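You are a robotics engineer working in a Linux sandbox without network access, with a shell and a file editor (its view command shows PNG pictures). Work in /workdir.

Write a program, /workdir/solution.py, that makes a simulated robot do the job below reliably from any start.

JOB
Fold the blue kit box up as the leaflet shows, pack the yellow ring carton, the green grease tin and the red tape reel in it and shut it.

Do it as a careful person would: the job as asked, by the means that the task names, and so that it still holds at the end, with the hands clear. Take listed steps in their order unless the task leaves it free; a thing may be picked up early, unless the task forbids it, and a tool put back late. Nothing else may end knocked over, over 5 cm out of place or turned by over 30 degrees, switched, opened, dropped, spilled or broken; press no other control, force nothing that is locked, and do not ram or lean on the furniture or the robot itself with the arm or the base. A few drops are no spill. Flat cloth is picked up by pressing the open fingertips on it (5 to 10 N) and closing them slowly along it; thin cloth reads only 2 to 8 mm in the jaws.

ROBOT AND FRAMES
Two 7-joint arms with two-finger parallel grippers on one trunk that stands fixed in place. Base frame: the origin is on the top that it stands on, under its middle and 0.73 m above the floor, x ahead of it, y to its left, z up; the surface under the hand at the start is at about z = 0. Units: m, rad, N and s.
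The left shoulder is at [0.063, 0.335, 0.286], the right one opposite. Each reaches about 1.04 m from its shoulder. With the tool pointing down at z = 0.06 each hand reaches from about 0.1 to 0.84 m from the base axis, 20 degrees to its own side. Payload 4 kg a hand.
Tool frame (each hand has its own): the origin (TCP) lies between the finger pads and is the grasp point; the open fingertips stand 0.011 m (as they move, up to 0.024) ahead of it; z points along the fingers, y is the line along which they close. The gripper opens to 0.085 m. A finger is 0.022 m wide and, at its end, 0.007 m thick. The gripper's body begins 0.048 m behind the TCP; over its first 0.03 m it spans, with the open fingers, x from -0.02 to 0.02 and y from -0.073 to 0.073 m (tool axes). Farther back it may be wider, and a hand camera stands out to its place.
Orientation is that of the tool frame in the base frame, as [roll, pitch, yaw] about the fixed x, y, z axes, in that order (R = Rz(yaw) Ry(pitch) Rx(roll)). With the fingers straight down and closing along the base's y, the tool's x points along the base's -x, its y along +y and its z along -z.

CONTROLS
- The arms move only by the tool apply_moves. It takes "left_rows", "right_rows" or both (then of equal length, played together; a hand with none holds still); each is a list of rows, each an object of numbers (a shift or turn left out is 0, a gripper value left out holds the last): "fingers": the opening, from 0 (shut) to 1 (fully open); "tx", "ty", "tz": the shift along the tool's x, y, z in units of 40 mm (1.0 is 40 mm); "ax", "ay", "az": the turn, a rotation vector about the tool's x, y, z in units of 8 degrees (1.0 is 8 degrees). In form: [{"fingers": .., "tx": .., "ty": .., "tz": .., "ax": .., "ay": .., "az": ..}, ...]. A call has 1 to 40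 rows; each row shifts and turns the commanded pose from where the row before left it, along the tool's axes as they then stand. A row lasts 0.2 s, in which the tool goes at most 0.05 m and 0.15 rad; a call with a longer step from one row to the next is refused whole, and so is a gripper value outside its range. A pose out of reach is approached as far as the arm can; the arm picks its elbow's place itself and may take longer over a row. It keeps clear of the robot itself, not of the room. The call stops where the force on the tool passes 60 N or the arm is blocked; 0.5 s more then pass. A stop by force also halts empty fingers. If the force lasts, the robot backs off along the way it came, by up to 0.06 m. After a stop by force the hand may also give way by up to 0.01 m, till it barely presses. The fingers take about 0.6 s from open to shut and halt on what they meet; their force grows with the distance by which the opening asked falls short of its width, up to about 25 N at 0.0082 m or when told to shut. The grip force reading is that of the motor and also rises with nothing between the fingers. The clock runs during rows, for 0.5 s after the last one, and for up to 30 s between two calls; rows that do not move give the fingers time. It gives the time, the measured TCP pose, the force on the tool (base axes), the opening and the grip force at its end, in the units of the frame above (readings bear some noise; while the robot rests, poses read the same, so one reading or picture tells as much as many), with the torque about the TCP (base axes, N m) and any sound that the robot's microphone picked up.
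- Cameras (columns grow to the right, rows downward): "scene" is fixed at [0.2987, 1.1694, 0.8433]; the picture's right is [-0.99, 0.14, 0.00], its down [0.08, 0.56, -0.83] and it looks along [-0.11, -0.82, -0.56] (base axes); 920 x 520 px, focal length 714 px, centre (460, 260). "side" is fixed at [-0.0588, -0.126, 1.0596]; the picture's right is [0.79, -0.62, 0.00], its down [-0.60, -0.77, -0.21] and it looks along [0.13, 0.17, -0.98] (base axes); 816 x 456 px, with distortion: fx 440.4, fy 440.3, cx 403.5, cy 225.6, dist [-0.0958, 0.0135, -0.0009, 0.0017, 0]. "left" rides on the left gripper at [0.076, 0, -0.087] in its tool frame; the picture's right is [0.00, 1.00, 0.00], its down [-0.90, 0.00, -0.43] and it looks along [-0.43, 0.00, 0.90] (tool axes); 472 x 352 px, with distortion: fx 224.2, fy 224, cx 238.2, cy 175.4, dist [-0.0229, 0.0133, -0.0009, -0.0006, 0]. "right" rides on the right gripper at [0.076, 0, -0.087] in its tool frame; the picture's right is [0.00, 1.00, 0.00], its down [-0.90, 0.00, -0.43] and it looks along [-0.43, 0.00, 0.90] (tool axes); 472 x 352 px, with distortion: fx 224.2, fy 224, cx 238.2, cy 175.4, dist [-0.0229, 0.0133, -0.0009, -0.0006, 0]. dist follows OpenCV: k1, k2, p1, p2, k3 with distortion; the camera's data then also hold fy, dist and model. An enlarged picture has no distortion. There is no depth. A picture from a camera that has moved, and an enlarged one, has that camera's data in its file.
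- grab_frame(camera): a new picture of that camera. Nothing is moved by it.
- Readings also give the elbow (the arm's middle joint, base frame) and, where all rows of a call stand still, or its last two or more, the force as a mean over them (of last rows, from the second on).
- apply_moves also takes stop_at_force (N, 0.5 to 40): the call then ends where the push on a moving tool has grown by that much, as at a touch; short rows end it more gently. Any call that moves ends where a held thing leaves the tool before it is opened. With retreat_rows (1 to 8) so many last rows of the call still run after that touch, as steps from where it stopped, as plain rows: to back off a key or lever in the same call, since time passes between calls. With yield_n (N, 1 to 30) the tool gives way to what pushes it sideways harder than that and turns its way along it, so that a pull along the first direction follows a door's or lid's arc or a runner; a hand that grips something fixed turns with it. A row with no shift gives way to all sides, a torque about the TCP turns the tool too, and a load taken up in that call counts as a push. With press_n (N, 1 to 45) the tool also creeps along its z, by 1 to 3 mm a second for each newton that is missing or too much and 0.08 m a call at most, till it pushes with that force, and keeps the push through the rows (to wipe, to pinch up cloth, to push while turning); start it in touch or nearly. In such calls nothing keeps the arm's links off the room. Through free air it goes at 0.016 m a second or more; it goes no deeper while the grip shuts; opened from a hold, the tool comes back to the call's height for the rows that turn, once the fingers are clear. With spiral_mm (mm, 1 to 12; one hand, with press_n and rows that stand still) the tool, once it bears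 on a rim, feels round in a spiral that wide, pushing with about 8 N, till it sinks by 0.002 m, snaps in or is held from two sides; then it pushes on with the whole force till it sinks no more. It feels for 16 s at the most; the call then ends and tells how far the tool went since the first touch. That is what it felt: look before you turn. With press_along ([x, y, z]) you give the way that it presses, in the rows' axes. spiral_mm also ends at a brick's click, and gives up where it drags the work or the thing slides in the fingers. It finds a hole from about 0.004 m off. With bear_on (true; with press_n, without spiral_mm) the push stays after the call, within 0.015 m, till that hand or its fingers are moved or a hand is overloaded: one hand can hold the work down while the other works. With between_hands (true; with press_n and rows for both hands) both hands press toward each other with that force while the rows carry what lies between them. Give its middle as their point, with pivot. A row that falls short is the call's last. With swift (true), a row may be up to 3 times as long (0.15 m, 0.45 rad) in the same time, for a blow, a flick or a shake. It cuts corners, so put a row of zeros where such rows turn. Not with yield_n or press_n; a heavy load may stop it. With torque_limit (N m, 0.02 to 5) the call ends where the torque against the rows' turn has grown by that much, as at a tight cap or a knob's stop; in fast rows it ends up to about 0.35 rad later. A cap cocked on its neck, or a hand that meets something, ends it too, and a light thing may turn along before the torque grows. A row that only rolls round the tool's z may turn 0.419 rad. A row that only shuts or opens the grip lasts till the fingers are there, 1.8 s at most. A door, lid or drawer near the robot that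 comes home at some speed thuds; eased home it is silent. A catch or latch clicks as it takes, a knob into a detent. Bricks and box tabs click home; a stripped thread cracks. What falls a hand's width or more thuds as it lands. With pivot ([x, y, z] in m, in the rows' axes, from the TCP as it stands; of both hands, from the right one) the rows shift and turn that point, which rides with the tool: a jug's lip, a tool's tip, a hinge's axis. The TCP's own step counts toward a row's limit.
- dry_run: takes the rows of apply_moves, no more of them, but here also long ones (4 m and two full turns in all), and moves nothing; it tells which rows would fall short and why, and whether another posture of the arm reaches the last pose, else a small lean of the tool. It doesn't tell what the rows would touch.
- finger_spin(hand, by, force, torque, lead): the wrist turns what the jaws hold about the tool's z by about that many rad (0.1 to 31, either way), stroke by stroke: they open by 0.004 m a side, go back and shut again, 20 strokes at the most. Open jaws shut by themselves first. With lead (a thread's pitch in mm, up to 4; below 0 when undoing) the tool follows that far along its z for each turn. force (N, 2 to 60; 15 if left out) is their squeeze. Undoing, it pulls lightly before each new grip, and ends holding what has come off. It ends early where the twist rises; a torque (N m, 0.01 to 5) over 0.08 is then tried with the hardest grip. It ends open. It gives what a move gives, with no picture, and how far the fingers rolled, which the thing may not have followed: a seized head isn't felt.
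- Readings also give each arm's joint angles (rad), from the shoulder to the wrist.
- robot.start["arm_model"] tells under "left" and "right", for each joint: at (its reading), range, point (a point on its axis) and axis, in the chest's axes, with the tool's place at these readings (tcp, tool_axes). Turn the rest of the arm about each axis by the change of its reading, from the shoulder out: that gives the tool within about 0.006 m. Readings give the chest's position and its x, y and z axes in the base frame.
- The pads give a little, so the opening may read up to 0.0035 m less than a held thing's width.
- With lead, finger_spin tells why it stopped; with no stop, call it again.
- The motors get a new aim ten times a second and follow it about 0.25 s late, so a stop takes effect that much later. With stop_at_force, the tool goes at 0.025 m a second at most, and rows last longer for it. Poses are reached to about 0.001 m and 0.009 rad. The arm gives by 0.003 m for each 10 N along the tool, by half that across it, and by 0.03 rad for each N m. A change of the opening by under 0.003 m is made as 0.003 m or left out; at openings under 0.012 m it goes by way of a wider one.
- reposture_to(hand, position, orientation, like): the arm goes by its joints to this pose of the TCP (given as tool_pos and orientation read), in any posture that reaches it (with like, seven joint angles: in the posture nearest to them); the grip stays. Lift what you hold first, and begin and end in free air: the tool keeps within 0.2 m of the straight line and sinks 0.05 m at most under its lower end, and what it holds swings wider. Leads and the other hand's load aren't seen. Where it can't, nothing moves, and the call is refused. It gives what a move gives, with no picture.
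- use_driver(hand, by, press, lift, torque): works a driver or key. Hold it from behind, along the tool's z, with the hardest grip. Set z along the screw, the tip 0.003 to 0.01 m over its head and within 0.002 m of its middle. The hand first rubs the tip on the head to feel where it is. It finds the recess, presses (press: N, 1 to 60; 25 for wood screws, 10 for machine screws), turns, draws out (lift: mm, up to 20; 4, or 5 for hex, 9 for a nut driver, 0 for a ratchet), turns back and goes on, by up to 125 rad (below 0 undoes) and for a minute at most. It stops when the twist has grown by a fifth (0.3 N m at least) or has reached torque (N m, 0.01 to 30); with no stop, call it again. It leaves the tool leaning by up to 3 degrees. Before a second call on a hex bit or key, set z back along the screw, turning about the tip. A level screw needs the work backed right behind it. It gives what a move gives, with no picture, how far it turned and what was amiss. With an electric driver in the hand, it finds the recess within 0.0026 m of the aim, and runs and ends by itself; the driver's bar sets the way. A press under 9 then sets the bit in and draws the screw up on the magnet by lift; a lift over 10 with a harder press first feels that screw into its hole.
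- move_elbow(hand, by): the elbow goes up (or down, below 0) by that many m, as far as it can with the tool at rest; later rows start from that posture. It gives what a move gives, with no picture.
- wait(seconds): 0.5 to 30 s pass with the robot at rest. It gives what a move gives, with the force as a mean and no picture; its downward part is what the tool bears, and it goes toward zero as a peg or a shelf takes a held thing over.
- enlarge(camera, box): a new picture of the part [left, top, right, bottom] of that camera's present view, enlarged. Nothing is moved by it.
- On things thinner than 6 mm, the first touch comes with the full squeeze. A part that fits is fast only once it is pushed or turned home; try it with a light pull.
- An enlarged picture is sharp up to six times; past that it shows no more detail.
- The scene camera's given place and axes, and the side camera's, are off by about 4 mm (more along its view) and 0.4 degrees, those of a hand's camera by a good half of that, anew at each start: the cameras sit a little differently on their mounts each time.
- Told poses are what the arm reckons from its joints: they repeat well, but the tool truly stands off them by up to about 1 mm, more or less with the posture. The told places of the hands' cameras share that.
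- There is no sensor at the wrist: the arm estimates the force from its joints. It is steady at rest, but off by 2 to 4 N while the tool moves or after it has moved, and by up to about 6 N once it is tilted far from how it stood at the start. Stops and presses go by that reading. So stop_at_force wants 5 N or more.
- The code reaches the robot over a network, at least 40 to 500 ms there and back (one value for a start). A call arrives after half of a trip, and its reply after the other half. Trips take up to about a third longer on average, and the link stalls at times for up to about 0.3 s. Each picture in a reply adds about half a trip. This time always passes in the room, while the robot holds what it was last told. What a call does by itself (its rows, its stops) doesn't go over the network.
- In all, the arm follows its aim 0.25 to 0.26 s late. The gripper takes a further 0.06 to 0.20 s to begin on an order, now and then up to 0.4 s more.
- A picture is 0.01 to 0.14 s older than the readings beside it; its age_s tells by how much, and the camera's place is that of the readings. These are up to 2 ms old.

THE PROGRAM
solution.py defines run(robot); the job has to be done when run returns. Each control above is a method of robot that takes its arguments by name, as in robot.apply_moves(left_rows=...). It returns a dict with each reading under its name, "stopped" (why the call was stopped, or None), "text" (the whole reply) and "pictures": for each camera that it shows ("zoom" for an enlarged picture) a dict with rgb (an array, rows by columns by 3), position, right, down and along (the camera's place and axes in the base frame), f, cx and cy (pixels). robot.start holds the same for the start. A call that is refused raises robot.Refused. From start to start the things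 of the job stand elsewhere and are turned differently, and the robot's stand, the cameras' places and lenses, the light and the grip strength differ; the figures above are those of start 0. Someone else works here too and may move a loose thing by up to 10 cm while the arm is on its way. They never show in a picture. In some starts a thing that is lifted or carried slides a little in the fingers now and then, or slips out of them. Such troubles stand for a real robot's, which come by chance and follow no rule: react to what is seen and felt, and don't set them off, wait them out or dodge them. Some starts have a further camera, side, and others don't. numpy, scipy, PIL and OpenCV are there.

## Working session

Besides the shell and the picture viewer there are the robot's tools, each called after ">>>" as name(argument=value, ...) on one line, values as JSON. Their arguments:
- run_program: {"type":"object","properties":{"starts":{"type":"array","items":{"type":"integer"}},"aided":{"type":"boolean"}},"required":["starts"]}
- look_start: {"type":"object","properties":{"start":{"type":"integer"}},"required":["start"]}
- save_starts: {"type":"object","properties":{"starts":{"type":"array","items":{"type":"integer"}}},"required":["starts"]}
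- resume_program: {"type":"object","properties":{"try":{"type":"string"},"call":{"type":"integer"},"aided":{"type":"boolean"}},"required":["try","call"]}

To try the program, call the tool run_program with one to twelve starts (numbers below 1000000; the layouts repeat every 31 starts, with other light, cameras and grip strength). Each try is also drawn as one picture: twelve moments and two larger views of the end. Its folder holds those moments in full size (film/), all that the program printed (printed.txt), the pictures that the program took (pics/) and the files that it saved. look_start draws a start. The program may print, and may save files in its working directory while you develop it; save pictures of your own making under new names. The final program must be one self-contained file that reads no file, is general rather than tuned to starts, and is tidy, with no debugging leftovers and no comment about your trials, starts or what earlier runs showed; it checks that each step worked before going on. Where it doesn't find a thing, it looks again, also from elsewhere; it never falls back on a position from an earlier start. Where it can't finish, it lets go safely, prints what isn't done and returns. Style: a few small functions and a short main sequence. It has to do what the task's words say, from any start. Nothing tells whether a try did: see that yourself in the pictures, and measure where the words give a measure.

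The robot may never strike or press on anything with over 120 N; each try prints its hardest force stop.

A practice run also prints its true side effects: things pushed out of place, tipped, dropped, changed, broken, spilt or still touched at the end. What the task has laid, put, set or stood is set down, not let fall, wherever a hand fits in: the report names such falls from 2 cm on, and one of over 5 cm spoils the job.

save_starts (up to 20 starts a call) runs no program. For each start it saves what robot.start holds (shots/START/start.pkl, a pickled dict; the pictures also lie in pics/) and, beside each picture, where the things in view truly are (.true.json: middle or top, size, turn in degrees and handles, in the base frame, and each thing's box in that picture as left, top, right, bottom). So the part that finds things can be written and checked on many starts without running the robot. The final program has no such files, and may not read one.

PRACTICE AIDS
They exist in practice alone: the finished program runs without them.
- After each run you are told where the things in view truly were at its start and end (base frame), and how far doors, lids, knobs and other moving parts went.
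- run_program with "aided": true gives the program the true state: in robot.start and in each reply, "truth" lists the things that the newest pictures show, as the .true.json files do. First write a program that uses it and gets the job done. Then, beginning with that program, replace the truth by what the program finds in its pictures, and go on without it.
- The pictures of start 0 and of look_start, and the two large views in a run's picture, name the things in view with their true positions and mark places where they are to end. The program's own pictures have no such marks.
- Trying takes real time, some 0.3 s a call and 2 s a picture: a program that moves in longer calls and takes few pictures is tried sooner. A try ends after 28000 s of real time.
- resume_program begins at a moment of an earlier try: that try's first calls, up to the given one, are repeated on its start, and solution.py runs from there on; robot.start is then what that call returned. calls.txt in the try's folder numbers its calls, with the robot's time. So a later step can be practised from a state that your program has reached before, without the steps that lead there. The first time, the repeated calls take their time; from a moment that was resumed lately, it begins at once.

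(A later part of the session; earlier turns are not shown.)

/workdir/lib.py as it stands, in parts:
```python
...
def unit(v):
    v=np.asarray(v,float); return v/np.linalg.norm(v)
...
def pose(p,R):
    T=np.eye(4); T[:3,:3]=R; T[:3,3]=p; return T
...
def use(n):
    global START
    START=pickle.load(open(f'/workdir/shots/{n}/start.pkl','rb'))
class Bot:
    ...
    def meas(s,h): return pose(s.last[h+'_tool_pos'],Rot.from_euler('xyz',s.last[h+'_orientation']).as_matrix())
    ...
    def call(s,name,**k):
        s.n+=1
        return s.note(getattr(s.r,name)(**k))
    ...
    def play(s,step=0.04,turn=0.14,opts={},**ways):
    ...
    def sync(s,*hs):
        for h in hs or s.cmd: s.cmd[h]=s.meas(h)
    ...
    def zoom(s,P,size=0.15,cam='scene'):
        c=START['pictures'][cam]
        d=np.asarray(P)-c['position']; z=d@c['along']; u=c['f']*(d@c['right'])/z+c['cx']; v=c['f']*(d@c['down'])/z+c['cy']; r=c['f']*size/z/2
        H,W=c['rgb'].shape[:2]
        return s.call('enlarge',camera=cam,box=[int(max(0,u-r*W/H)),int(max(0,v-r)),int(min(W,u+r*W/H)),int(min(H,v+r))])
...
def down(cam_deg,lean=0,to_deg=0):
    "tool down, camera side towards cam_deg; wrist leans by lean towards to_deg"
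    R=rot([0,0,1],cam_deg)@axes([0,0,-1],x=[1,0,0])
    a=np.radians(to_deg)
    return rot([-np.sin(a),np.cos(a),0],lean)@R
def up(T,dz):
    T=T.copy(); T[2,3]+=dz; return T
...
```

```bash
cd /workdir; for f in e18 e19 e20 e21 e22; do echo "#### $f"; cat exp/$f.py; done
```

```text
#### e18
def front3(b,h,B,cam,roll):
    Hf=B@pose([0,-0.0816,0],rot([0,0,1],-90))
    see=lambda t:look(b,t,Hf,(0.02,0,0.04),0.16,h)
    def O(x,z,w=60,tl=4,inner=False,cmd=None):
        R=rot([1,0,0],roll)@down(90*cam,tl,0); sg=np.sign((R@[0,1,0])[0]); low=-np.sign(R[2,0])*0.011
        return (corner(Hf,[x/1000,0,z/1000],R,(low,sg*w/2000*(-1 if inner else 1)),w/1000),w/1000 if cmd is None else cmd)
    go=lambda P,step=0.006:b.play(**{h:[O(*p) for p in P]},step=step)
    go([(90,70),(90,12)],0.04); go([(90,2),(90,-1.5),(72,-1.5)],0.005)
    go([(72-43*(1-np.cos(t))-min(1,t/0.26),43*np.sin(t)*0.88-1) for t in np.radians(range(5,41,5))])
    go([(90,25),(90,0)],0.012); see('free')
    for P in (((79,0),(76.5,10),(70.5,22),(62,34),(52.5,44),(42,53)),((25,63),(7,68,50),(-10,67,40),(-25,63,30)),((-30,58,30),(-32,50,30),(-33,40,30))):
        go(P,0.008); see(P[-1])
    go([(-33,40,w) for w in(22,14,6,0,0)]); see('closed')
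    go([(-33,40,0,-4,True)]+[(-33,40,w,-4,True) for w in(8,16,24,32,42,42)]); see('opened')
    for P in (((-32,38,42,6),(-31,36,36,6)),((-29,29,31,4),(-25,24,26,2)),((-20,19,21,0),(-14,15,15,-1)),((-8,13,10,-2),(-8,13,9,-2))):
        r=go([(*p,True,0.0 if p[2]<10 else None) for p in P for _ in (0,1)],0.004); see(P[-1])
        if 'lick' in r['text']: print(r['text'][:200])
    go([(-15,15,22,0,True)]*3); see('open')
    go([(-15,80,22,0,True)],0.03); see('out')
def run(robot):
    use(8)
    b=Bot(robot); b.zoom([0.25,0.0,0],0.3); B=b.box(); h='left'
    b.play(left=[tool(B,[0.0,-0.17,0.1],down(180,5,180))])
    front3(b,h,B,-1,12)
#### e19
def front3(b,h,B,cam,roll):
    Hf=B@pose([0,-0.0816,0],rot([0,0,1],-90))
    see=lambda t:look(b,t,Hf,(0.02,0,0.04),0.16,h)
    def O(x,z,w=60,tl=4,inner=False,cmd=None):
        R=rot([1,0,0],roll)@down(90*cam,tl,0); sg=np.sign((R@[0,1,0])[0]); low=-np.sign(R[2,0])*0.011
        return (corner(Hf,[x/1000,0,z/1000],R,(low,sg*w/2000*(-1 if inner else 1)),w/1000),w/1000 if cmd is None else cmd)
    go=lambda P,step=0.006:b.play(**{h:[O(*p) for p in P]},step=step)
    go([(-30,46,0,-6,True)]+[(-30,46,w,-6,True) for w in(8,16,24,32,42,42)]); see('opened')
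    for P in (((-30,44,42,8),(-30,39,40,8),(-30,36,34,8)),((-29,29,31,4),(-25,24,26,2)),((-20,19,21,0),(-14,15,15,-1)),((-8,13,10,-2),(-8,13,9,-2))):
        r=go([(*p,True,0.0 if p[2]<10 else None) for p in P for _ in (0,1)],0.004); see(P[-1])
        if 'lick' in r['text']: print(r['text'][:200])
    go([(-15,15,22,0,True)]*3); see('open')
    go([(-15,80,22,0,True)],0.03); see('out')
def run(robot):
    use(8)
    b=Bot(robot); b.zoom([0.25,0.0,0],0.3); B=b.box(); h='left'
    front3(b,h,B,-1,12)
#### e20
def front3(b,h,B,cam,roll):
    Hf=B@pose([0,-0.0816,0],rot([0,0,1],-90))
    see=lambda t:look(b,t,Hf,(0.02,0,0.04),0.16,h)
    def O(x,z,w=60,tl=4,inner=False,cmd=None):
        R=rot([1,0,0],roll)@down(90*cam,tl,0); sg=np.sign((R@[0,1,0])[0]); low=-np.sign(R[2,0])*0.011
        return (corner(Hf,[x/1000,0,z/1000],R,(low,sg*w/2000*(-1 if inner else 1)),w/1000),w/1000 if cmd is None else cmd)
    go=lambda P,step=0.006:b.play(**{h:[O(*p) for p in P]},step=step)
    for P in (((-27,15,28,0),(-26,8,27,0)),((-20,9,21,0),),((-15,10,16,0),),((-8,10,9,0),),((-8,10,9,8),)):
        r=go([(*p,True,0.0 if p[2]<10 else None) for p in P for _ in (0,1)],0.004); see(P[-1])
        if 'lick' in r['text']: print(r['text'][:200])
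    go([(-15,15,22,0,True)]*3); see('open')
    go([(-15,80,22,0,True)],0.03); see('out')
def run(robot):
    use(8)
    b=Bot(robot); b.zoom([0.25,0.0,0],0.3); B=b.box(); h='left'
    front3(b,h,B,-1,12)
#### e21
def front3(b,h,B,cam,roll):
    Hf=B@pose([0,-0.0816,0],rot([0,0,1],-90))
    see=lambda t:look(b,t,Hf,(0.02,0,0.04),0.16,h)
    def O(x,z,w=60,tl=4,inner=False,cmd=None):
        R=rot([1,0,0],roll)@down(90*cam,tl,0); sg=np.sign((R@[0,1,0])[0]); low=-np.sign(R[2,0])*0.011
        return (corner(Hf,[x/1000,0,z/1000],R,(low,sg*w/2000*(-1 if inner else 1)),w/1000),w/1000 if cmd is None else cmd)
    go=lambda P,step=0.006:b.play(**{h:[O(*p) for p in P]},step=step)
    for P in [((-8,10,9,t),) for t in (-8,4,-8,4,-8,0)]:
        r=go([(*p,True,0.0 if p[2]<10 else None) for p in P for _ in (0,1)],0.004); see(P[-1])
        if 'lick' in r['text']: print([l for l in r['text'].split('\n') if 'lick' in l])
    go([(-15,15,22,0,True)]*3); see('open')
    go([(-15,80,22,0,True)],0.03); see('out')
def run(robot):
    use(8)
    b=Bot(robot); b.zoom([0.25,0.0,0],0.3); B=b.box(); h='left'
    front3(b,h,B,-1,12)
#### e22
def run(robot):
    use(8)
    b=Bot(robot); b.zoom([0.25,0.0,0],0.3); B=b.box()
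    Hf=B@pose([0,-0.0816,0],rot([0,0,1],-90)); R=rot([1,0,0],17)@down(-90,0,0)
    G=lambda z:tool(Hf,[-0.0035,0,z],R)
    b.play(left=[(G(0.08),0.03),G(0.016)]); b.play(left=[(G(0.016),0.0)]*3); release(b,'right',0.06)
    d=np.array([0,0.16,0]); b.play(left=[shift(b.cmd['left'],d)],step=0.02)
    b.play(left=[(b.cmd['left'],0.025)]*3); b.play(left=[up(b.cmd['left'],0.08)])
    b.zoom([0.25,0.1,0],0.4); B=b.box(); print(B[:2,3])
    b.play(left=[tool(B,[0.05,0.05,0.1],down(270,5,0))])
    hold(b,'right',B,(0,0.24),down(90,25,90),0.014)
    flap(b,'left',B,(0.077,0.178),0,30.5,-1)
    b.zoom([0.25,0.1,0],0.4); B=b.box()
    flap(b,'left',B,(-0.077,0.178),180,30.5,1)
```

```bash
cd /workdir; for f in e30 e31; do echo "#### $f"; cat exp/$f.py; done; cat topview.py layouts.py mont.py mk
```

```text
#### e30
def run(robot):
    use(8)
    b=Bot(robot); b.zoom([0.25,0.1,0],0.4); B=b.box(); h='right'
    Hf=B@pose([0,0.0817,0],rot([0,0,1],90))
    see=lambda t:look(b,t,B,(0,0.03,0.07),0.3,h,'left')
    def G(a,tl,d=0.032):
        t=np.radians(a); p=np.array([0.1915*np.cos(t),0,0.0015+0.1915*np.sin(t)])
        R=down(90,tl,180); return Hf@pose(p-R[:,2]*d,R)
    b.play(right=[(G(0,0),0.003)],step=0.008); b.play(right=[(G(0,0),0.0)]*2); see('pinch')
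    release(b,'left',0.09)
    hold(b,'left',B,(-0.01,-0.02),tilt(270,-22,-22),0.005)
    b.play(right=[G(a,a*0.25) for a in range(5,86,5)],step=0.025); see('85')
    b.play(right=[G(a,21) for a in range(75,29,-15)],step=0.035)
    T=b.cmd[h]
    b.play(right=[(T,0.05)]*3); b.play(right=[shift(T,-T[:3,2]*0.05)]); see('free')
    e=lambda a:np.array([np.cos(np.radians(a)),0,np.sin(np.radians(a))])
    def P(bw,l,lean,gap=0):
        R=down(0,lean,0); a=bw+l
        c=np.array([0,0,0.0015])+0.039*e(bw)+0.1545*e(a)+0.0015*e(a-90)
        d=R[:,2] if a<90-lean else -e(a)
        p=c+d*0.02+R[:,0]*gap
        return (corner(Hf,p,R,(-0.011,0)),0.0)
    T=b.cmd['left']; b.play(left=[shift(T,-T[:3,2]*0.01)],step=0.005); b.play(left=[shift(T,-T[:3,2]*0.08)])
    R=tilt(270,-14,-25); H=lambda d:corner(B,np.array([0,-0.083,0.042])+R[:,2]*d,R,(-0.003,0))
    b.play(left=[H(-0.04),H(-0.008)]); b.play(left=[H(0.005)],step=0.004)
    bw=31; l=0
    b.play(right=[(up(P(bw,l,25,0.035)[0],0.07),0.0),P(bw,l,25,0.035)]); b.play(right=[P(bw,l,25,-0.002)],step=0.008)
    b.play(right=[P(a,l+(10-l)*min(1,(a-bw)/25),25,-0.002) for a in np.linspace(bw,55,6)],step=0.02); see('55')
    b.play(right=[P(a,10,25) for a in range(60,91,5)]+[P(90,a,25) for a in range(15,51,5)],step=0.02); see('50')
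#### e31
def run(robot):
    use(8)
    b=Bot(robot); b.zoom([0.25,0.1,0],0.4); B=pose([0.2606,0.1822,0],rot([0,0,1],-176.2)); h='right'
    Hf=B@pose([0,0.0817,0],rot([0,0,1],90))
    see=lambda t:look(b,t,B,(0,-0.02,0.06),0.22,h,'left')
    e=lambda a:np.array([np.cos(np.radians(a)),0,np.sin(np.radians(a))])
    def P(bw,l,lean,gap=0):
        R=down(0,lean,0); a=bw+l
        c=np.array([0,0,0.0015])+0.039*e(bw)+0.1545*e(a)+0.0015*e(a-90)
        d=R[:,2] if a<90-lean else -e(a)
        p=c+d*0.02+R[:,0]*gap
        return (corner(Hf,p,R,(-0.011,0)),0.0)
    def Q(al,rel,lean,r=0.017,gap=0):
        a=180-al; p=np.array([0,0,0.0403])+0.1531*e(a)+r*e(a+rel)+(0.0015+gap)*e(a+rel-90)
        return corner(Hf,p,rot([1,0,0],-12)@down(180,lean,180),(-0.011,0))
    T=b.cmd['left']; b.play(left=[shift(T,-T[:3,2]*0.01)],step=0.005); b.play(left=[shift(T,-T[:3,2]*0.03+B[:3,1]*-0.03)]); see('left')
    b.play(right=[P(90,a,28) for a in range(53,63,3)],step=0.015)
    b.play(left=[shift(Q(28,51,28,0.06),[0,0,0.04]),Q(28,51,28,gap=0.015)]); see('over')
    b.play(left=[Q(a,52,28) for a in (28,25,22)],step=0.006); see('take')
    T=b.cmd[h]; S=lambda x,z:corner(Hf,[x,0,z],down(0,15,0),(-0.011,0))
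    b.play(right=[shift(T,-T[:3,2]*0.03),S(0.015,0.10),S(0.015,0.02)]); b.play(right=[S(0.002,0.02)],step=0.006); see('behind')
    b.play(left=[Q(19,53,24),Q(16,56,20)]+[Q(16,a,18) for a in range(66,107,10)],step=0.005); see('tuck')
    b.play(left=[Q(12,102,16),Q(8,98,15)],step=0.005); see('in')
    T=b.cmd['left']; b.play(left=[shift(T,B[:3,1]*-0.015+[0,0,0.005])],step=0.005); see('off')
    D=lambda z:tool(B,[0,-0.045,z],rot([0,1,0],-12)@down(270,10,270))
    b.play(left=[up(b.cmd['left'],0.03),D(0.085)]); r=b.play(left=[D(0.041)],step=0.006); see('shut'); print('heard' in r['text'])
    b.play(left=[D(0.06)],step=0.006); see('up')
    b.play(right=[S(0.02,0.02),S(0.03,0.1)],left=[D(0.15)]); see('free')
    b.call('wait',seconds=30); see('30s')
    b.call('wait',seconds=30); see('60s')
import pickle,numpy as np,cv2,json,glob
from PIL import Image
def project(cam,P):
    d=np.asarray(P,float)-np.asarray(cam['position'])
    z=d@np.asarray(cam['along']); x=d@np.asarray(cam['right'])/z; y=d@np.asarray(cam['down'])/z
    if 'dist' in cam:
        k1,k2,p1,p2,k3=cam['dist']; r2=x*x+y*y; k=1+r2*(k1+r2*(k2+r2*k3))
        x,y=x*k+2*p1*x*y+p2*(r2+2*x*x), y*k+p1*(r2+2*y*y)+2*p2*x*y
    return cam['f']*x+cam['cx'], cam.get('fy',cam['f'])*y+cam['cy'], z
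def top(cam,x0=-0.3,x1=0.8,y0=-0.85,y1=0.85,res=0.003,z=0.0):
    xs=np.arange(x1,x0,-res); ys=np.arange(y1,y0,-res)
    X,Y=np.meshgrid(xs,ys,indexing='ij')
    u,v,d=project(cam,np.stack([X,Y,np.full_like(X,z)],-1))
    u[d<0]=-9
    return cv2.remap(cam['rgb'],u.astype(np.float32),v.astype(np.float32),cv2.INTER_LINEAR)
if __name__=='__main__':
  for g in (0,16):
    ims=[]
    for s in range(g,min(g+16,31)):
        st=pickle.load(open(f'shots/{s}/start.pkl','rb'))
        im=top(st['pictures']['side'],res=0.0035).copy()
        px=lambda x,y:(int((0.85-y)/0.0035),int((0.8-x)/0.0035))
        for p in [(0.06,0.33),(0.06,-0.33),(0,0)]: cv2.circle(im,px(*p),13,(255,0,255),1)
        T={}
        for f in glob.glob(f'shots/{s}/pics/*.true.json'):
            for t in json.load(open(f))['things']: T[t['name']]=t
        if 'leaflet' in T:
            t=T['leaflet']; a=np.radians(t['yaw']); R=np.array([[np.cos(a),-np.sin(a)],[np.sin(a),np.cos(a)]])
            pts=[px(*(np.array(t['centre'][:2])+R@np.array([i*0.21,j*0.0965]))) for i,j in [(1,1),(1,-1),(-1,-1),(-1,1)]]
            cv2.polylines(im,[np.array(pts)],True,(255,0,0),1)
        cv2.putText(im,str(s),(5,25),0,0.8,(255,255,0),2)
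        ims.append(im)
    while len(ims)<16: ims.append(np.zeros_like(ims[0]))
    Image.fromarray(np.vstack([np.hstack(ims[i:i+4]) for i in range(0,16,4)])).save(f'v/top_{g}.png')
import json,glob,numpy as np,cv2
def things(n):
    out={}
    for f in sorted(glob.glob(f'/workdir/shots/{n}/pics/*.true.json')):
        for t in json.load(open(f))['things']: out.setdefault(t['name'],t)
    return out
half=np.array([(0,-163.5),(76,-163.5),(79,-127.5),(108,-127.5),(119,-108),(120.5,78),(119,105),(108,124),(77,124),(107.5,162),(107.5,255),(77,270),(60,304),(0,304)])/1000
OUT=np.vstack([half,half[::-1]*[-1,1]])
def R2(d): a=np.radians(d); return np.array([[np.cos(a),-np.sin(a)],[np.sin(a),np.cos(a)]])
if __name__=='__main__':
    S=200; W,H=290,230
    big=np.full((H*6,W*6,3),255,np.uint8)
    for n in range(31):
        im=big[(n//6)*H:(n//6+1)*H,(n%6)*W:(n%6+1)*W]
        px=lambda p:np.round(np.c_[W/2-np.atleast_2d(p)[:,1]*S,H-70-np.atleast_2d(p)[:,0]*S]).astype(np.int32)
        T=things(n); b=T['blue kit box']
        cv2.fillPoly(im,[px(OUT@R2(b['yaw']).T+b['centre'][:2])],(200,130,80)); cv2.circle(im,tuple(px(b['centre'][:2])[0].tolist()),2,(0,0,0),-1)
        l=T.get('leaflet')
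        if l: cv2.polylines(im,[px(np.array([(-.21,-.0965),(.21,-.0965),(.21,.0965),(-.21,.0965)])@R2(l['yaw']).T+l['centre'][:2])],True,(0,0,0))
        for k,c in (('yellow ring carton',(0,200,220)),('green grease tin',(0,160,0)),('red tape reel',(0,0,220))):
            if k in T: cv2.circle(im,tuple(px(T[k]['centre'][:2])[0].tolist()),6,c,-1)
        for k,t in T.items():
            if 'centre' in t and not any(w in k for w in('kit box','leaflet','carton','tin','reel')): cv2.circle(im,tuple(px(t['centre'][:2])[0].tolist()),4,(120,120,120),1); print(n,k,t['centre'])
        for p in((.06,.33),(.06,-.33),(0,0)):
            cv2.circle(im,tuple(px(p)[0].tolist()),10,(0,0,0),1)
            if p[1]: cv2.circle(im,tuple(px(p)[0].tolist()),54,(200,200,200),1)
        cv2.putText(im,str(n),(3,15),0,0.5,(0,0,0)); cv2.rectangle(im,(0,0),(W-1,H-1),(0,0,0))
    cv2.imwrite('v/layouts.png',big)
import sys,glob
from PIL import Image,ImageDraw
# usage: mont.py out cols width files...
out,cols,w=sys.argv[1],int(sys.argv[2]),int(sys.argv[3]); fs=sys.argv[4:]
ims=[Image.open(f).convert('RGB') for f in fs]
h=max(int(i.height*w/i.width) for i in ims)
W=Image.new('RGB',(cols*w,h*((len(ims)+cols-1)//cols)))
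for k,(i,f) in enumerate(zip(ims,fs)):
    i=i.resize((w,int(i.height*w/i.width)),Image.LANCZOS); ImageDraw.Draw(i).text((3,3),f.split('/')[-1][:-4],fill=(255,255,0)); W.paste(i,((k%cols)*w,(k//cols)*h))
W.save(out)
#!/bin/sh
cat lib.py "$@" > solution.py
```

View /workdir/v/layouts.png

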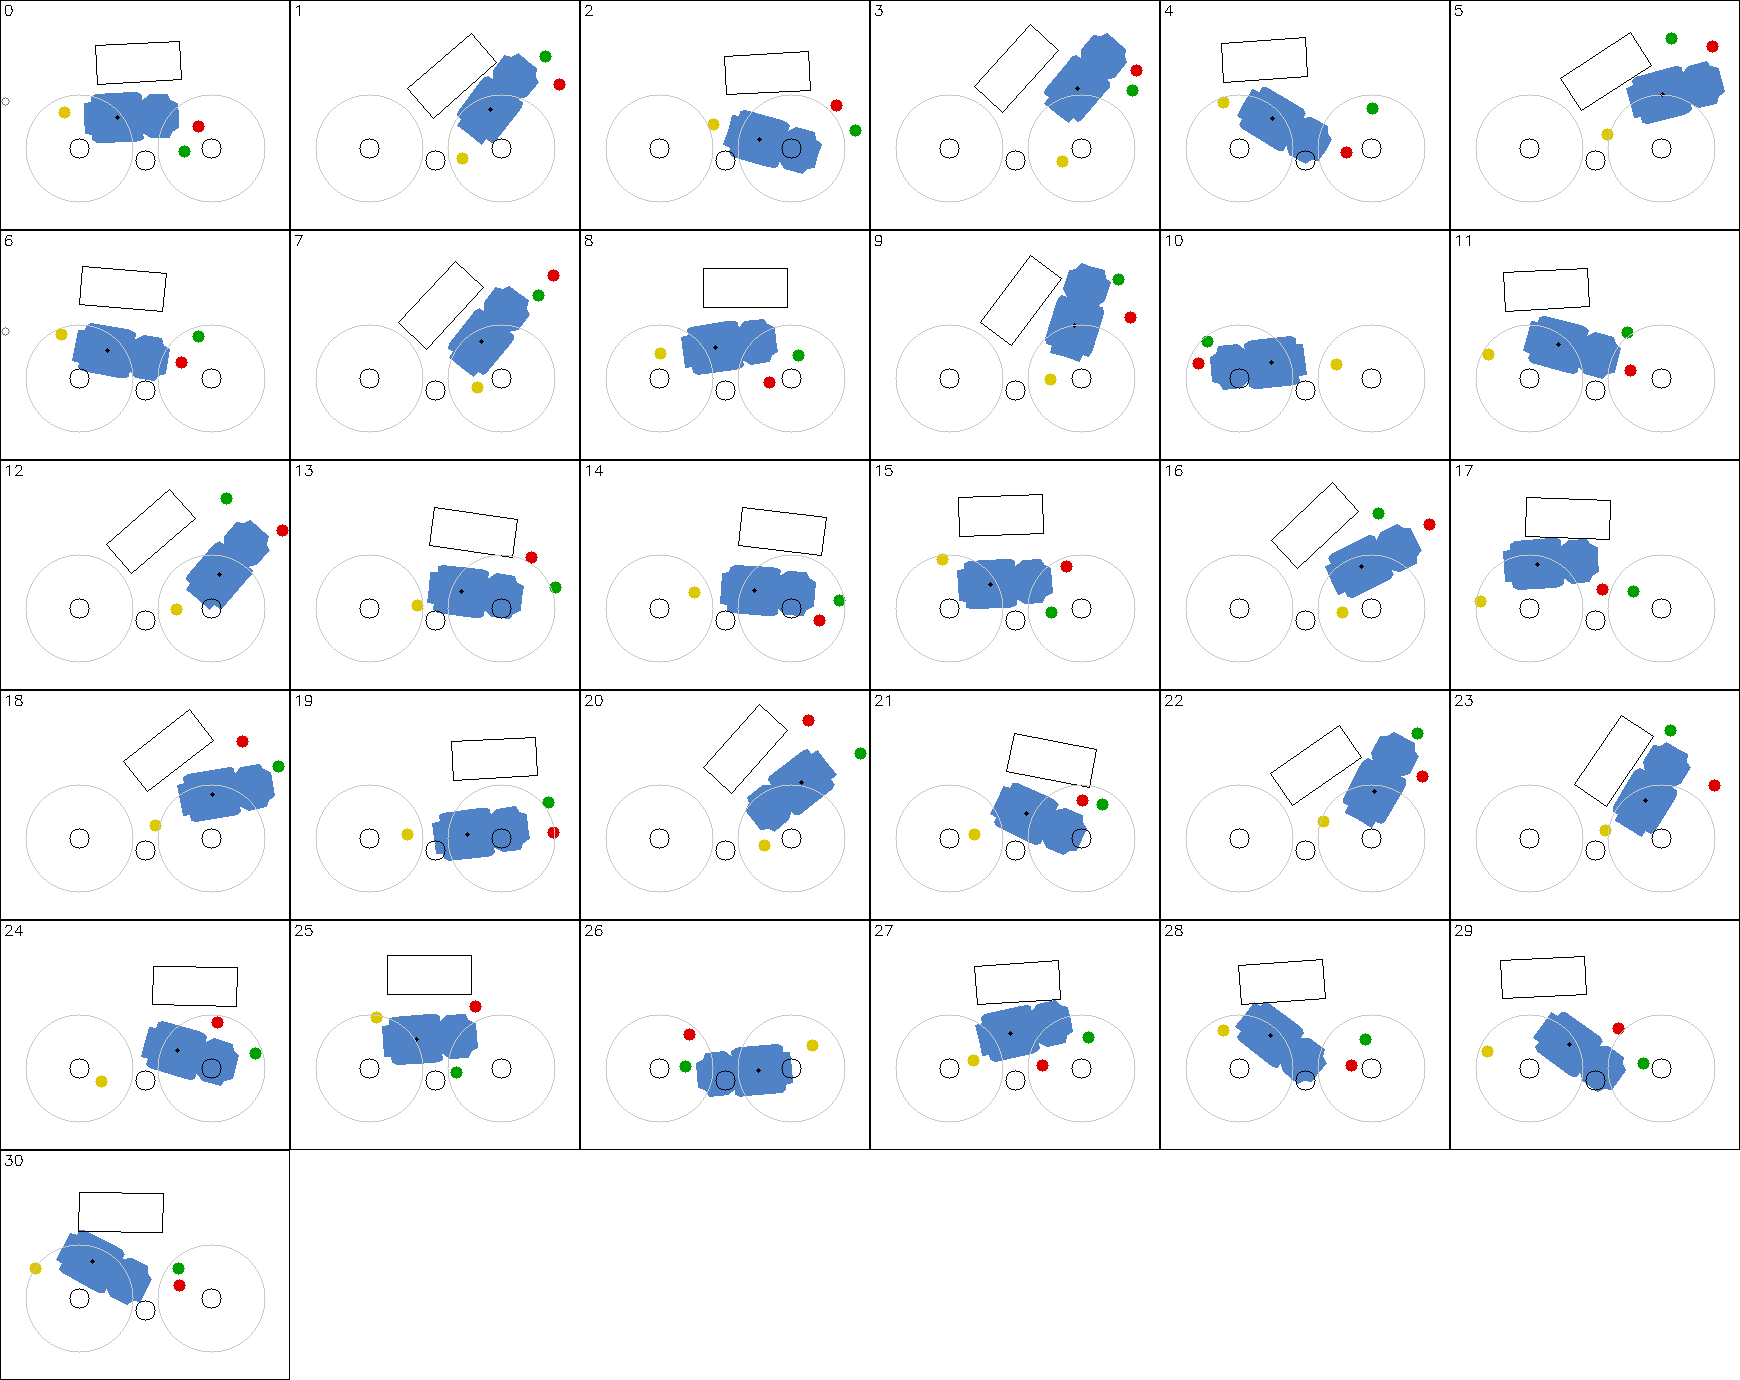

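View /workdir/start0/pics/000_scene.png

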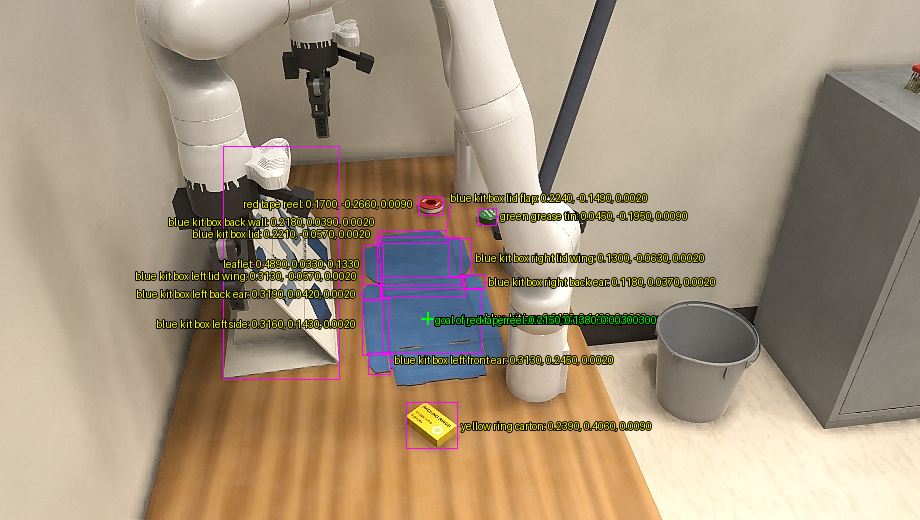

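View /workdir/v/top_0.png

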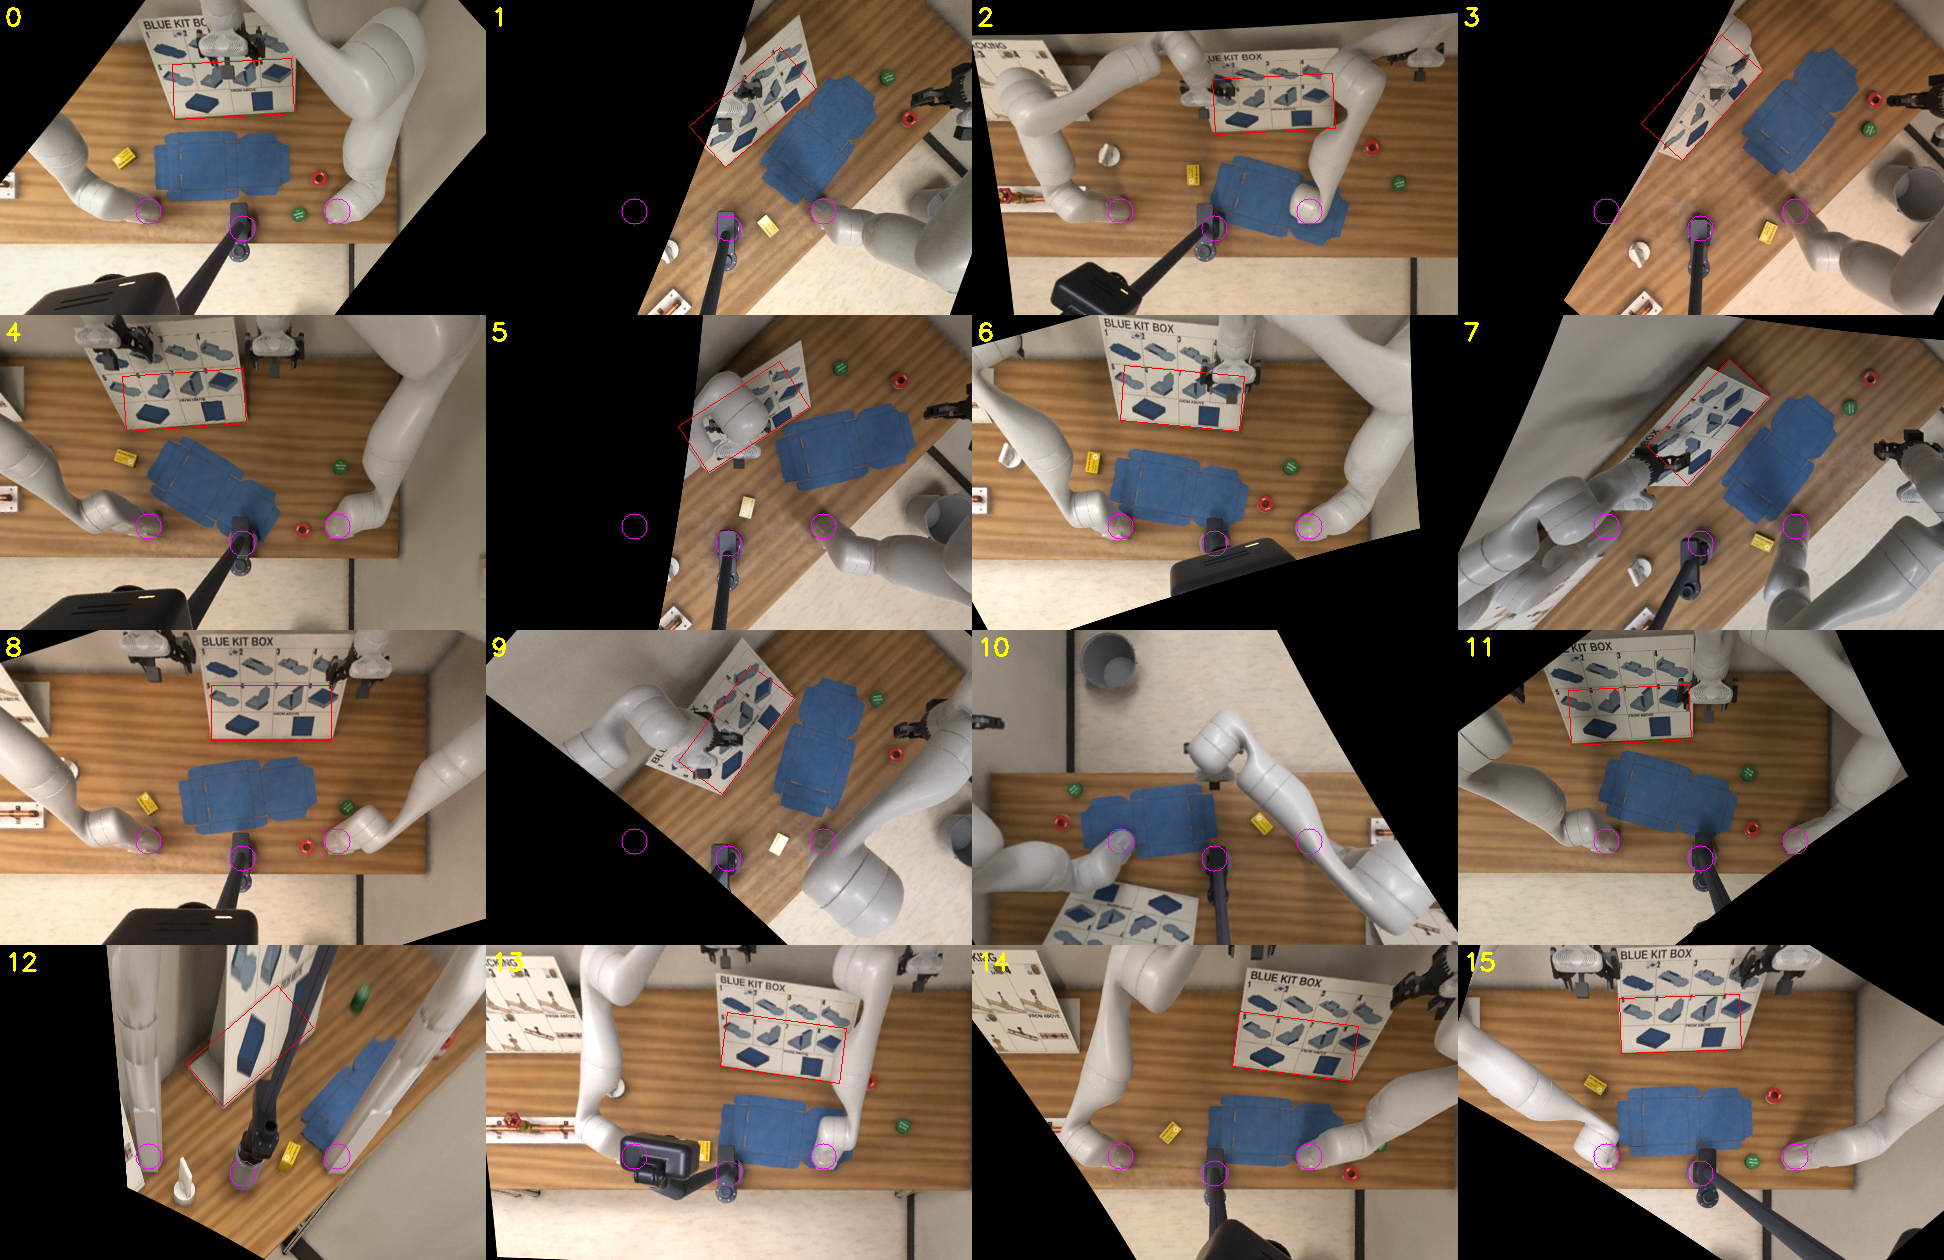

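```bash
cd /workdir; ls v; ls shots/0 shots/0/pics; cat shots/0/pics/*scene.true.json | head -c 5000; ls runs/050_start8 runs/050_start8/pics | head -40
```

```text
layouts.png
m.png
rect.png
scene_0.png
scene_12.png
scene_18.png
scene_24.png
scene_30.png
scene_6.png
top_0.png
top_16.png
shots/0:
pics
start.pkl

shots/0/pics:
000_left.json
000_left.png
000_left.true.json
000_right.json
000_right.png
000_right.true.json
000_scene.json
000_scene.png
000_scene.true.json
000_side.json
000_side.png
000_side.true.json
{"time_s": 0.0, "things": [{"name": "blue kit box", "centre": [0.215, 0.14, 0.002], "size": [0.163, 0.163, 0.003], "yaw": -178.0, "tilt": 0, "foot_top_z": [0.0, 0.003], "box": [382, 288, 481, 353]}, {"name": "yellow ring carton", "centre": [0.239, 0.406, 0.009], "size": [0.07, 0.042, 0.018], "yaw": 128.0, "tilt": 0, "foot_top_z": [0.0, 0.018], "box": [406, 402, 457, 448]}, {"name": "blue kit box inside", "top": [0.215, 0.138, 0.003], "size": [0.136, 0.126], "yaw": -178.0}, {"name": "green grease tin", "centre": [0.045, -0.195, 0.009], "size": [0.05, 0.05, 0.018], "yaw": 107.0, "tilt": 0, "foot_top_z": [0.0, 0.018], "box": [478, 208, 496, 225]}, {"name": "red tape reel", "centre": [0.17, -0.266, 0.009], "size": [0.054, 0.053, 0.017], "yaw": 55.0, "tilt": 0, "foot_top_z": [0.0, 0.017], "box": [419, 197, 443, 214]}, {"name": "leaflet", "centre": [0.489, 0.033, 0.133], "size": [0.42, 0.193, 0.265], "yaw": -87.0, "tilt": 0, "foot_top_z": [0.0, 0.265], "box": [223, 146, 339, 379]}, {"name": "blue kit box left lid wing", "centre": [0.313, -0.057, 0.002], "handles": [[0.321, -0.065, 0.002]], "moves": "turns", "axis": [0.03, -1.0, 0.0], "pivot": [0.298, -0.055, 0.002], "now": 0.0, "shut_open": [90.0, 0.0], "box": [363, 245, 383, 284]}, {"name": "blue kit box left back ear",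 "centre": [0.319, 0.042, 0.002], "handles": [[0.312, 0.026, 0.002]], "moves": "turns", "axis": [-1.0, -0.03, 0.0], "pivot": [0.319, 0.065, 0.002], "now": 0.0, "shut_open": [90.0, 0.0], "box": [362, 284, 380, 300]}, {"name": "blue kit box lid", "centre": [0.221, -0.057, 0.002], "moves": "turns", "axis": [-1.0, -0.03, 0.0], "pivot": [0.219, 0.019, 0.002], "now": 0.0, "shut_open": [90.0, 0.0], "box": [377, 237, 460, 285]}, {"name": "blue kit box back wall", "centre": [0.218, 0.039, 0.002], "moves": "turns", "axis": [-1.0, -0.03, 0.0], "pivot": [0.218, 0.058, 0.002], "now": -0.0, "shut_open": [90.0, 0.0], "box": [381, 277, 465, 297]}, {"name": "blue kit box left side", "centre": [0.316, 0.143, 0.002], "moves": "turns", "axis": [0.03, -1.0, 0.0], "pivot": [0.297, 0.142, 0.002], "now": 0.0, "shut_open": [90.0, 0.0], "box": [362, 298, 389, 355]}, {"name": "blue kit box lid flap", "centre": [0.224, -0.149, 0.002], "handles": [[0.224, -0.157, 0.002]], "moves": "turns", "axis": [-1.0, -0.03, 0.0], "pivot": [0.223, -0.134, 0.002], "now": 0.0, "shut_open": [90.0, 0.0], "box": [380, 230, 446, 243]}, {"name": "blue kit box right lid wing", "centre": [0.13, -0.063, 0.002], "handles": [[0.122, -0.071, 0.002]], "moves": "turns", "axis": [-0.03, 1.0, 0.0], "pivot": [0.144, -0.06, 0.002], "now": 0.0, "shut_open": [90.0, 0.0], "box": [449, 238, 471, 276]}, {"name": "blue kit box left front ear", "centre": [0.313, 0.245, 0.002], "handles": [[0.305, 0.263, 0.002]], "moves": "turns", "axis": [1.0, 0.03, 0.0], "pivot": [0.315, 0.221, 0.002], "now": 0.0, "shut_open": [90.0, 0.0], "box": [368, 352, 390, 374]}, {"name": "blue kit box right back ear", "centre": [0.118, 0.037, 0.002], "handles": [[0.122, 0.02, 0.002]], "moves": "turns", "axis": [-1.0, -0.03, 0.0], "pivot": [0.116, 0.059, 0.002], "now":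 0.0, "shut_open": [90.0, 0.0], "box": [463, 274, 484, 289]}, {"name": "white wheel adapter", "centre": [0.295, 0.7, 0.03], "size": [0.072, 0.072, 0.06], "yaw": -20.0, "tilt": 0, "foot_top_z": [0.0, 0.06]}]}runs/050_start8:
calls.txt
cmd.pkl
film
film.png
pics
printed.txt
solution.py

runs/050_start8/pics:
283_zoom.json
283_zoom.png
286_zoom.json
286_zoom.png
289_zoom.json
289_zoom.png
291_zoom.json
291_zoom.png
295_zoom.json
295_zoom.png
297_zoom.json
297_zoom.png
299_zoom.json
299_zoom.png
301_zoom.json
301_zoom.png
304_zoom.json
304_zoom.png
306_zoom.json
306_zoom.png
308_zoom.json
308_zoom.png
311_zoom.json
311_zoom.png
314_zoom.json
314_zoom.png
```

```bash
cd /workdir; cat > exp/e34.py <<'EOF'
def run(robot):
    use(8)
    b=Bot(robot); out=[]
    def el(tag):
        s=''
        for h in('left','right'):
            S=np.array([0.063,0.335*(1 if h=='left' else -1),0.286]); T=b.meas(h); W=T[:3,3]-0.31*T[:3,2]; E=np.array(b.last[h+'_elbow'])
            n=unit(np.cross([0,0,1],W-S)); s+=f" {h[0]} off {(E-S)@n:.3f} q {np.round(b.last[h+'_joint angles'],2)}"
        print(tag,f"t={b.last['time']:.0f}",s)
    el('start')
    b.play(left=[up(b.cmd['left'],0.04)],right=[up(b.cmd['right'],0.04)]); el('up')
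    for h in('left','right'):
        r=b.call('move_elbow',hand=h,by=0.3); el('elbow'); print(r['text'][:150])
    b.sync()
    b.play(left=[pose([0.25,0.55,0.3],down(180))],right=[pose([0.3,-0.3,0.33],down(180))]); el('moved')
    b.play(left=[pose([0.38,0.3,0.3],down(150))]); el('moved')
    for yaw,w in((150,0.085),(90,0.085),(0,0.085),(0,0.0),(-90,0.0)):
        b.play(left=[(pose([0.36,0.3,0.15],down(yaw)),w)]*1+[(pose([0.36,0.3,0.15],down(yaw)),w)]*3); el(yaw)
        r=b.zoom([0.36,0.3,0.27],0.4); out.append((dict(b.last),r['pictures']))
        r=b.zoom([0.36,0.3,0.27],0.4,'side'); out.append((dict(b.last),r['pictures']))
    for p,yaw in(([0.25,0.1,0.15],-90),([0.22,-0.2,0.15],-30),([0.22,-0.25,0.1],30),([0.25,0.0,0.1],90)):
        b.play(left=[pose(p,down(yaw))]); el(p)
        r=b.call('grab_frame',camera='left'); out.append((dict(b.last),r['pictures']))
    pickle.dump(out,open('out.pkl','wb'))
EOF
sed -i 's/b.play(left=\[pose(\[0.25,0.55,0.3\],down(180))\],right=\[pose(\[0.3,-0.3,0.33\],down(180))\]); el(.moved.)/b.play(right=[pose([0.3,-0.6,0.33],down(180))]); el("moved")/' exp/e34.py; ./mk exp/e34.py; python3 -c "
import pickle;s=pickle.load(open('shots/8/start.pkl','rb'));print({k:v for k,v in s.items() if k not in('pictures','text','truth')})"; cat runs/050_start8/pics/283_zoom.json; python3 -c "
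from PIL import Image;print(Image.open('runs/050_start8/pics/283_zoom.png').size)"
```

```text
{'stopped': None, 'time': 0.0, 'left_tool_pos': [0.4304, 0.1623, 0.3283], 'left_orientation': [3.142, 0.0, 3.141], 'left_ft_force': [0.0, 0.0, 0.0], 'left_wrist_torque': [0.0, 0.0, 0.0], 'left_opening': 0.0851, 'left_grasp_force': 0.0, 'left_joint angles': [-0.201, 0.347, -0.878, 1.499, 0.267, 1.421, 2.454], 'left_elbow': [0.194, 0.3649, 0.6829], 'right_tool_pos': [0.4529, -0.3011, 0.2342], 'right_orientation': [-3.141, 0.0, 3.14], 'right_ft_force': [0.0, 0.0, 0.0], 'right_wrist_torque': [0.0, 0.0, 0.0], 'right_opening': 0.0851, 'right_grasp_force': 0.1, 'right_joint angles': [-0.784, 0.782, -1.525, 1.749, 0.794, 1.414, 2.258], 'right_elbow': [0.259, -0.5439, 0.5889], 'chest position': [0.0, 0.0, 0.2858], 'chest axes': [[1.0, -0.0002, 0.0], [0.0002, 1.0, 0.0], [0.0, 0.0, 1.0]], 'arm_model': {'left': {'at': [-0.20001, 0.34697, -0.87773, 1.49941, 0.26773, 1.41983, 2.45341], 'range': [[-3.05433, 3.05433], [-2.19911, 2.19911], [-3.05433, 3.05433], [0.03491, 2.53073], [-3.05433, 3.05433], [-2.04204, 2.04204], [-3.05433, 3.05433]], 'point': [[0.06, 0.33, -0.1283], [0.0589, 0.3353, 0.0], [0.1278, 0.3557, 0.1979], [0.1942, 0.365, 0.3974], [0.3496, 0.2292, 0.3679], [0.4304, 0.1625, 0.352], [0.4304, 0.1623, 0.1846]], 'axis': [[0.0, 0.0, -1.0], [-0.1986, 0.9801, 0.0], [0.3333, 0.0675, 0.9404], [0.5822, 0.7698, -0.2616], [0.7635, -0.6282, -0.1496], [0.6354, 0.7722, -0.0001], [0.0006, -0.0005, -1.0]], 'slides': [False, False, False, False, False, False, False], 'tcp': [0.4304, 0.1622, 0.0425], 'tool_axes': [[-1.0, 0.0003, -0.0006], [0.0003, 1.0, -0.0005], [0.0006, -0.0005, -1.0]]}, 'right': {'at': [-0.78295, 0.78226, -1.52489, 1.74882, 0.7943, 1.41319, 2.25846], 'range': [[-3.05433, 3.05433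], [-2.19911, 2.19911], [-3.05433, 3.05433], [0.03491, 2.53073], [-3.05433, 3.05433], [-2.04204, 2.04204], [-3.05433, 3.05433]], 'point': [[0.06, -0.33, -0.1283], [0.0562, -0.3338, 0.0], [0.1568, -0.4429, 0.1493], [0.259, -0.5441, 0.303], [0.3868, -0.3819, 0.2746], [0.4532, -0.301, 0.258], [0.4531, -0.301, 0.0905]], 'axis': [[0.0, 0.0, 1.0], [0.7053, 0.7089, 0.0], [-0.4997, 0.4972, -0.7093], [-0.4699, 0.5323, 0.7042], [-0.6277, -0.7624, 0.1574], [-0.772, 0.6356, -0.0004], [-0.0001, 0.0006, 1.0]], 'slides': [False, False, False, False, False, False, False], 'tcp': [0.4531, -0.3011, -0.0515], 'tool_axes': [[-1.0, 0.0011, -0.0001], [0.0011, 1.0, -0.0006], [0.0001, -0.0006, -1.0]]}}}
{"position": [-0.4206, 0.4913, 0.6641], "right": [-0.7231, -0.6907, 0.0], "down": [-0.3946, 0.4131, -0.8208], "along": [0.5669, -0.5935, -0.5713], "f": 1288.6, "cx": 739.6, "cy": 106.7, "age_s": 0.025}(920, 520)
```

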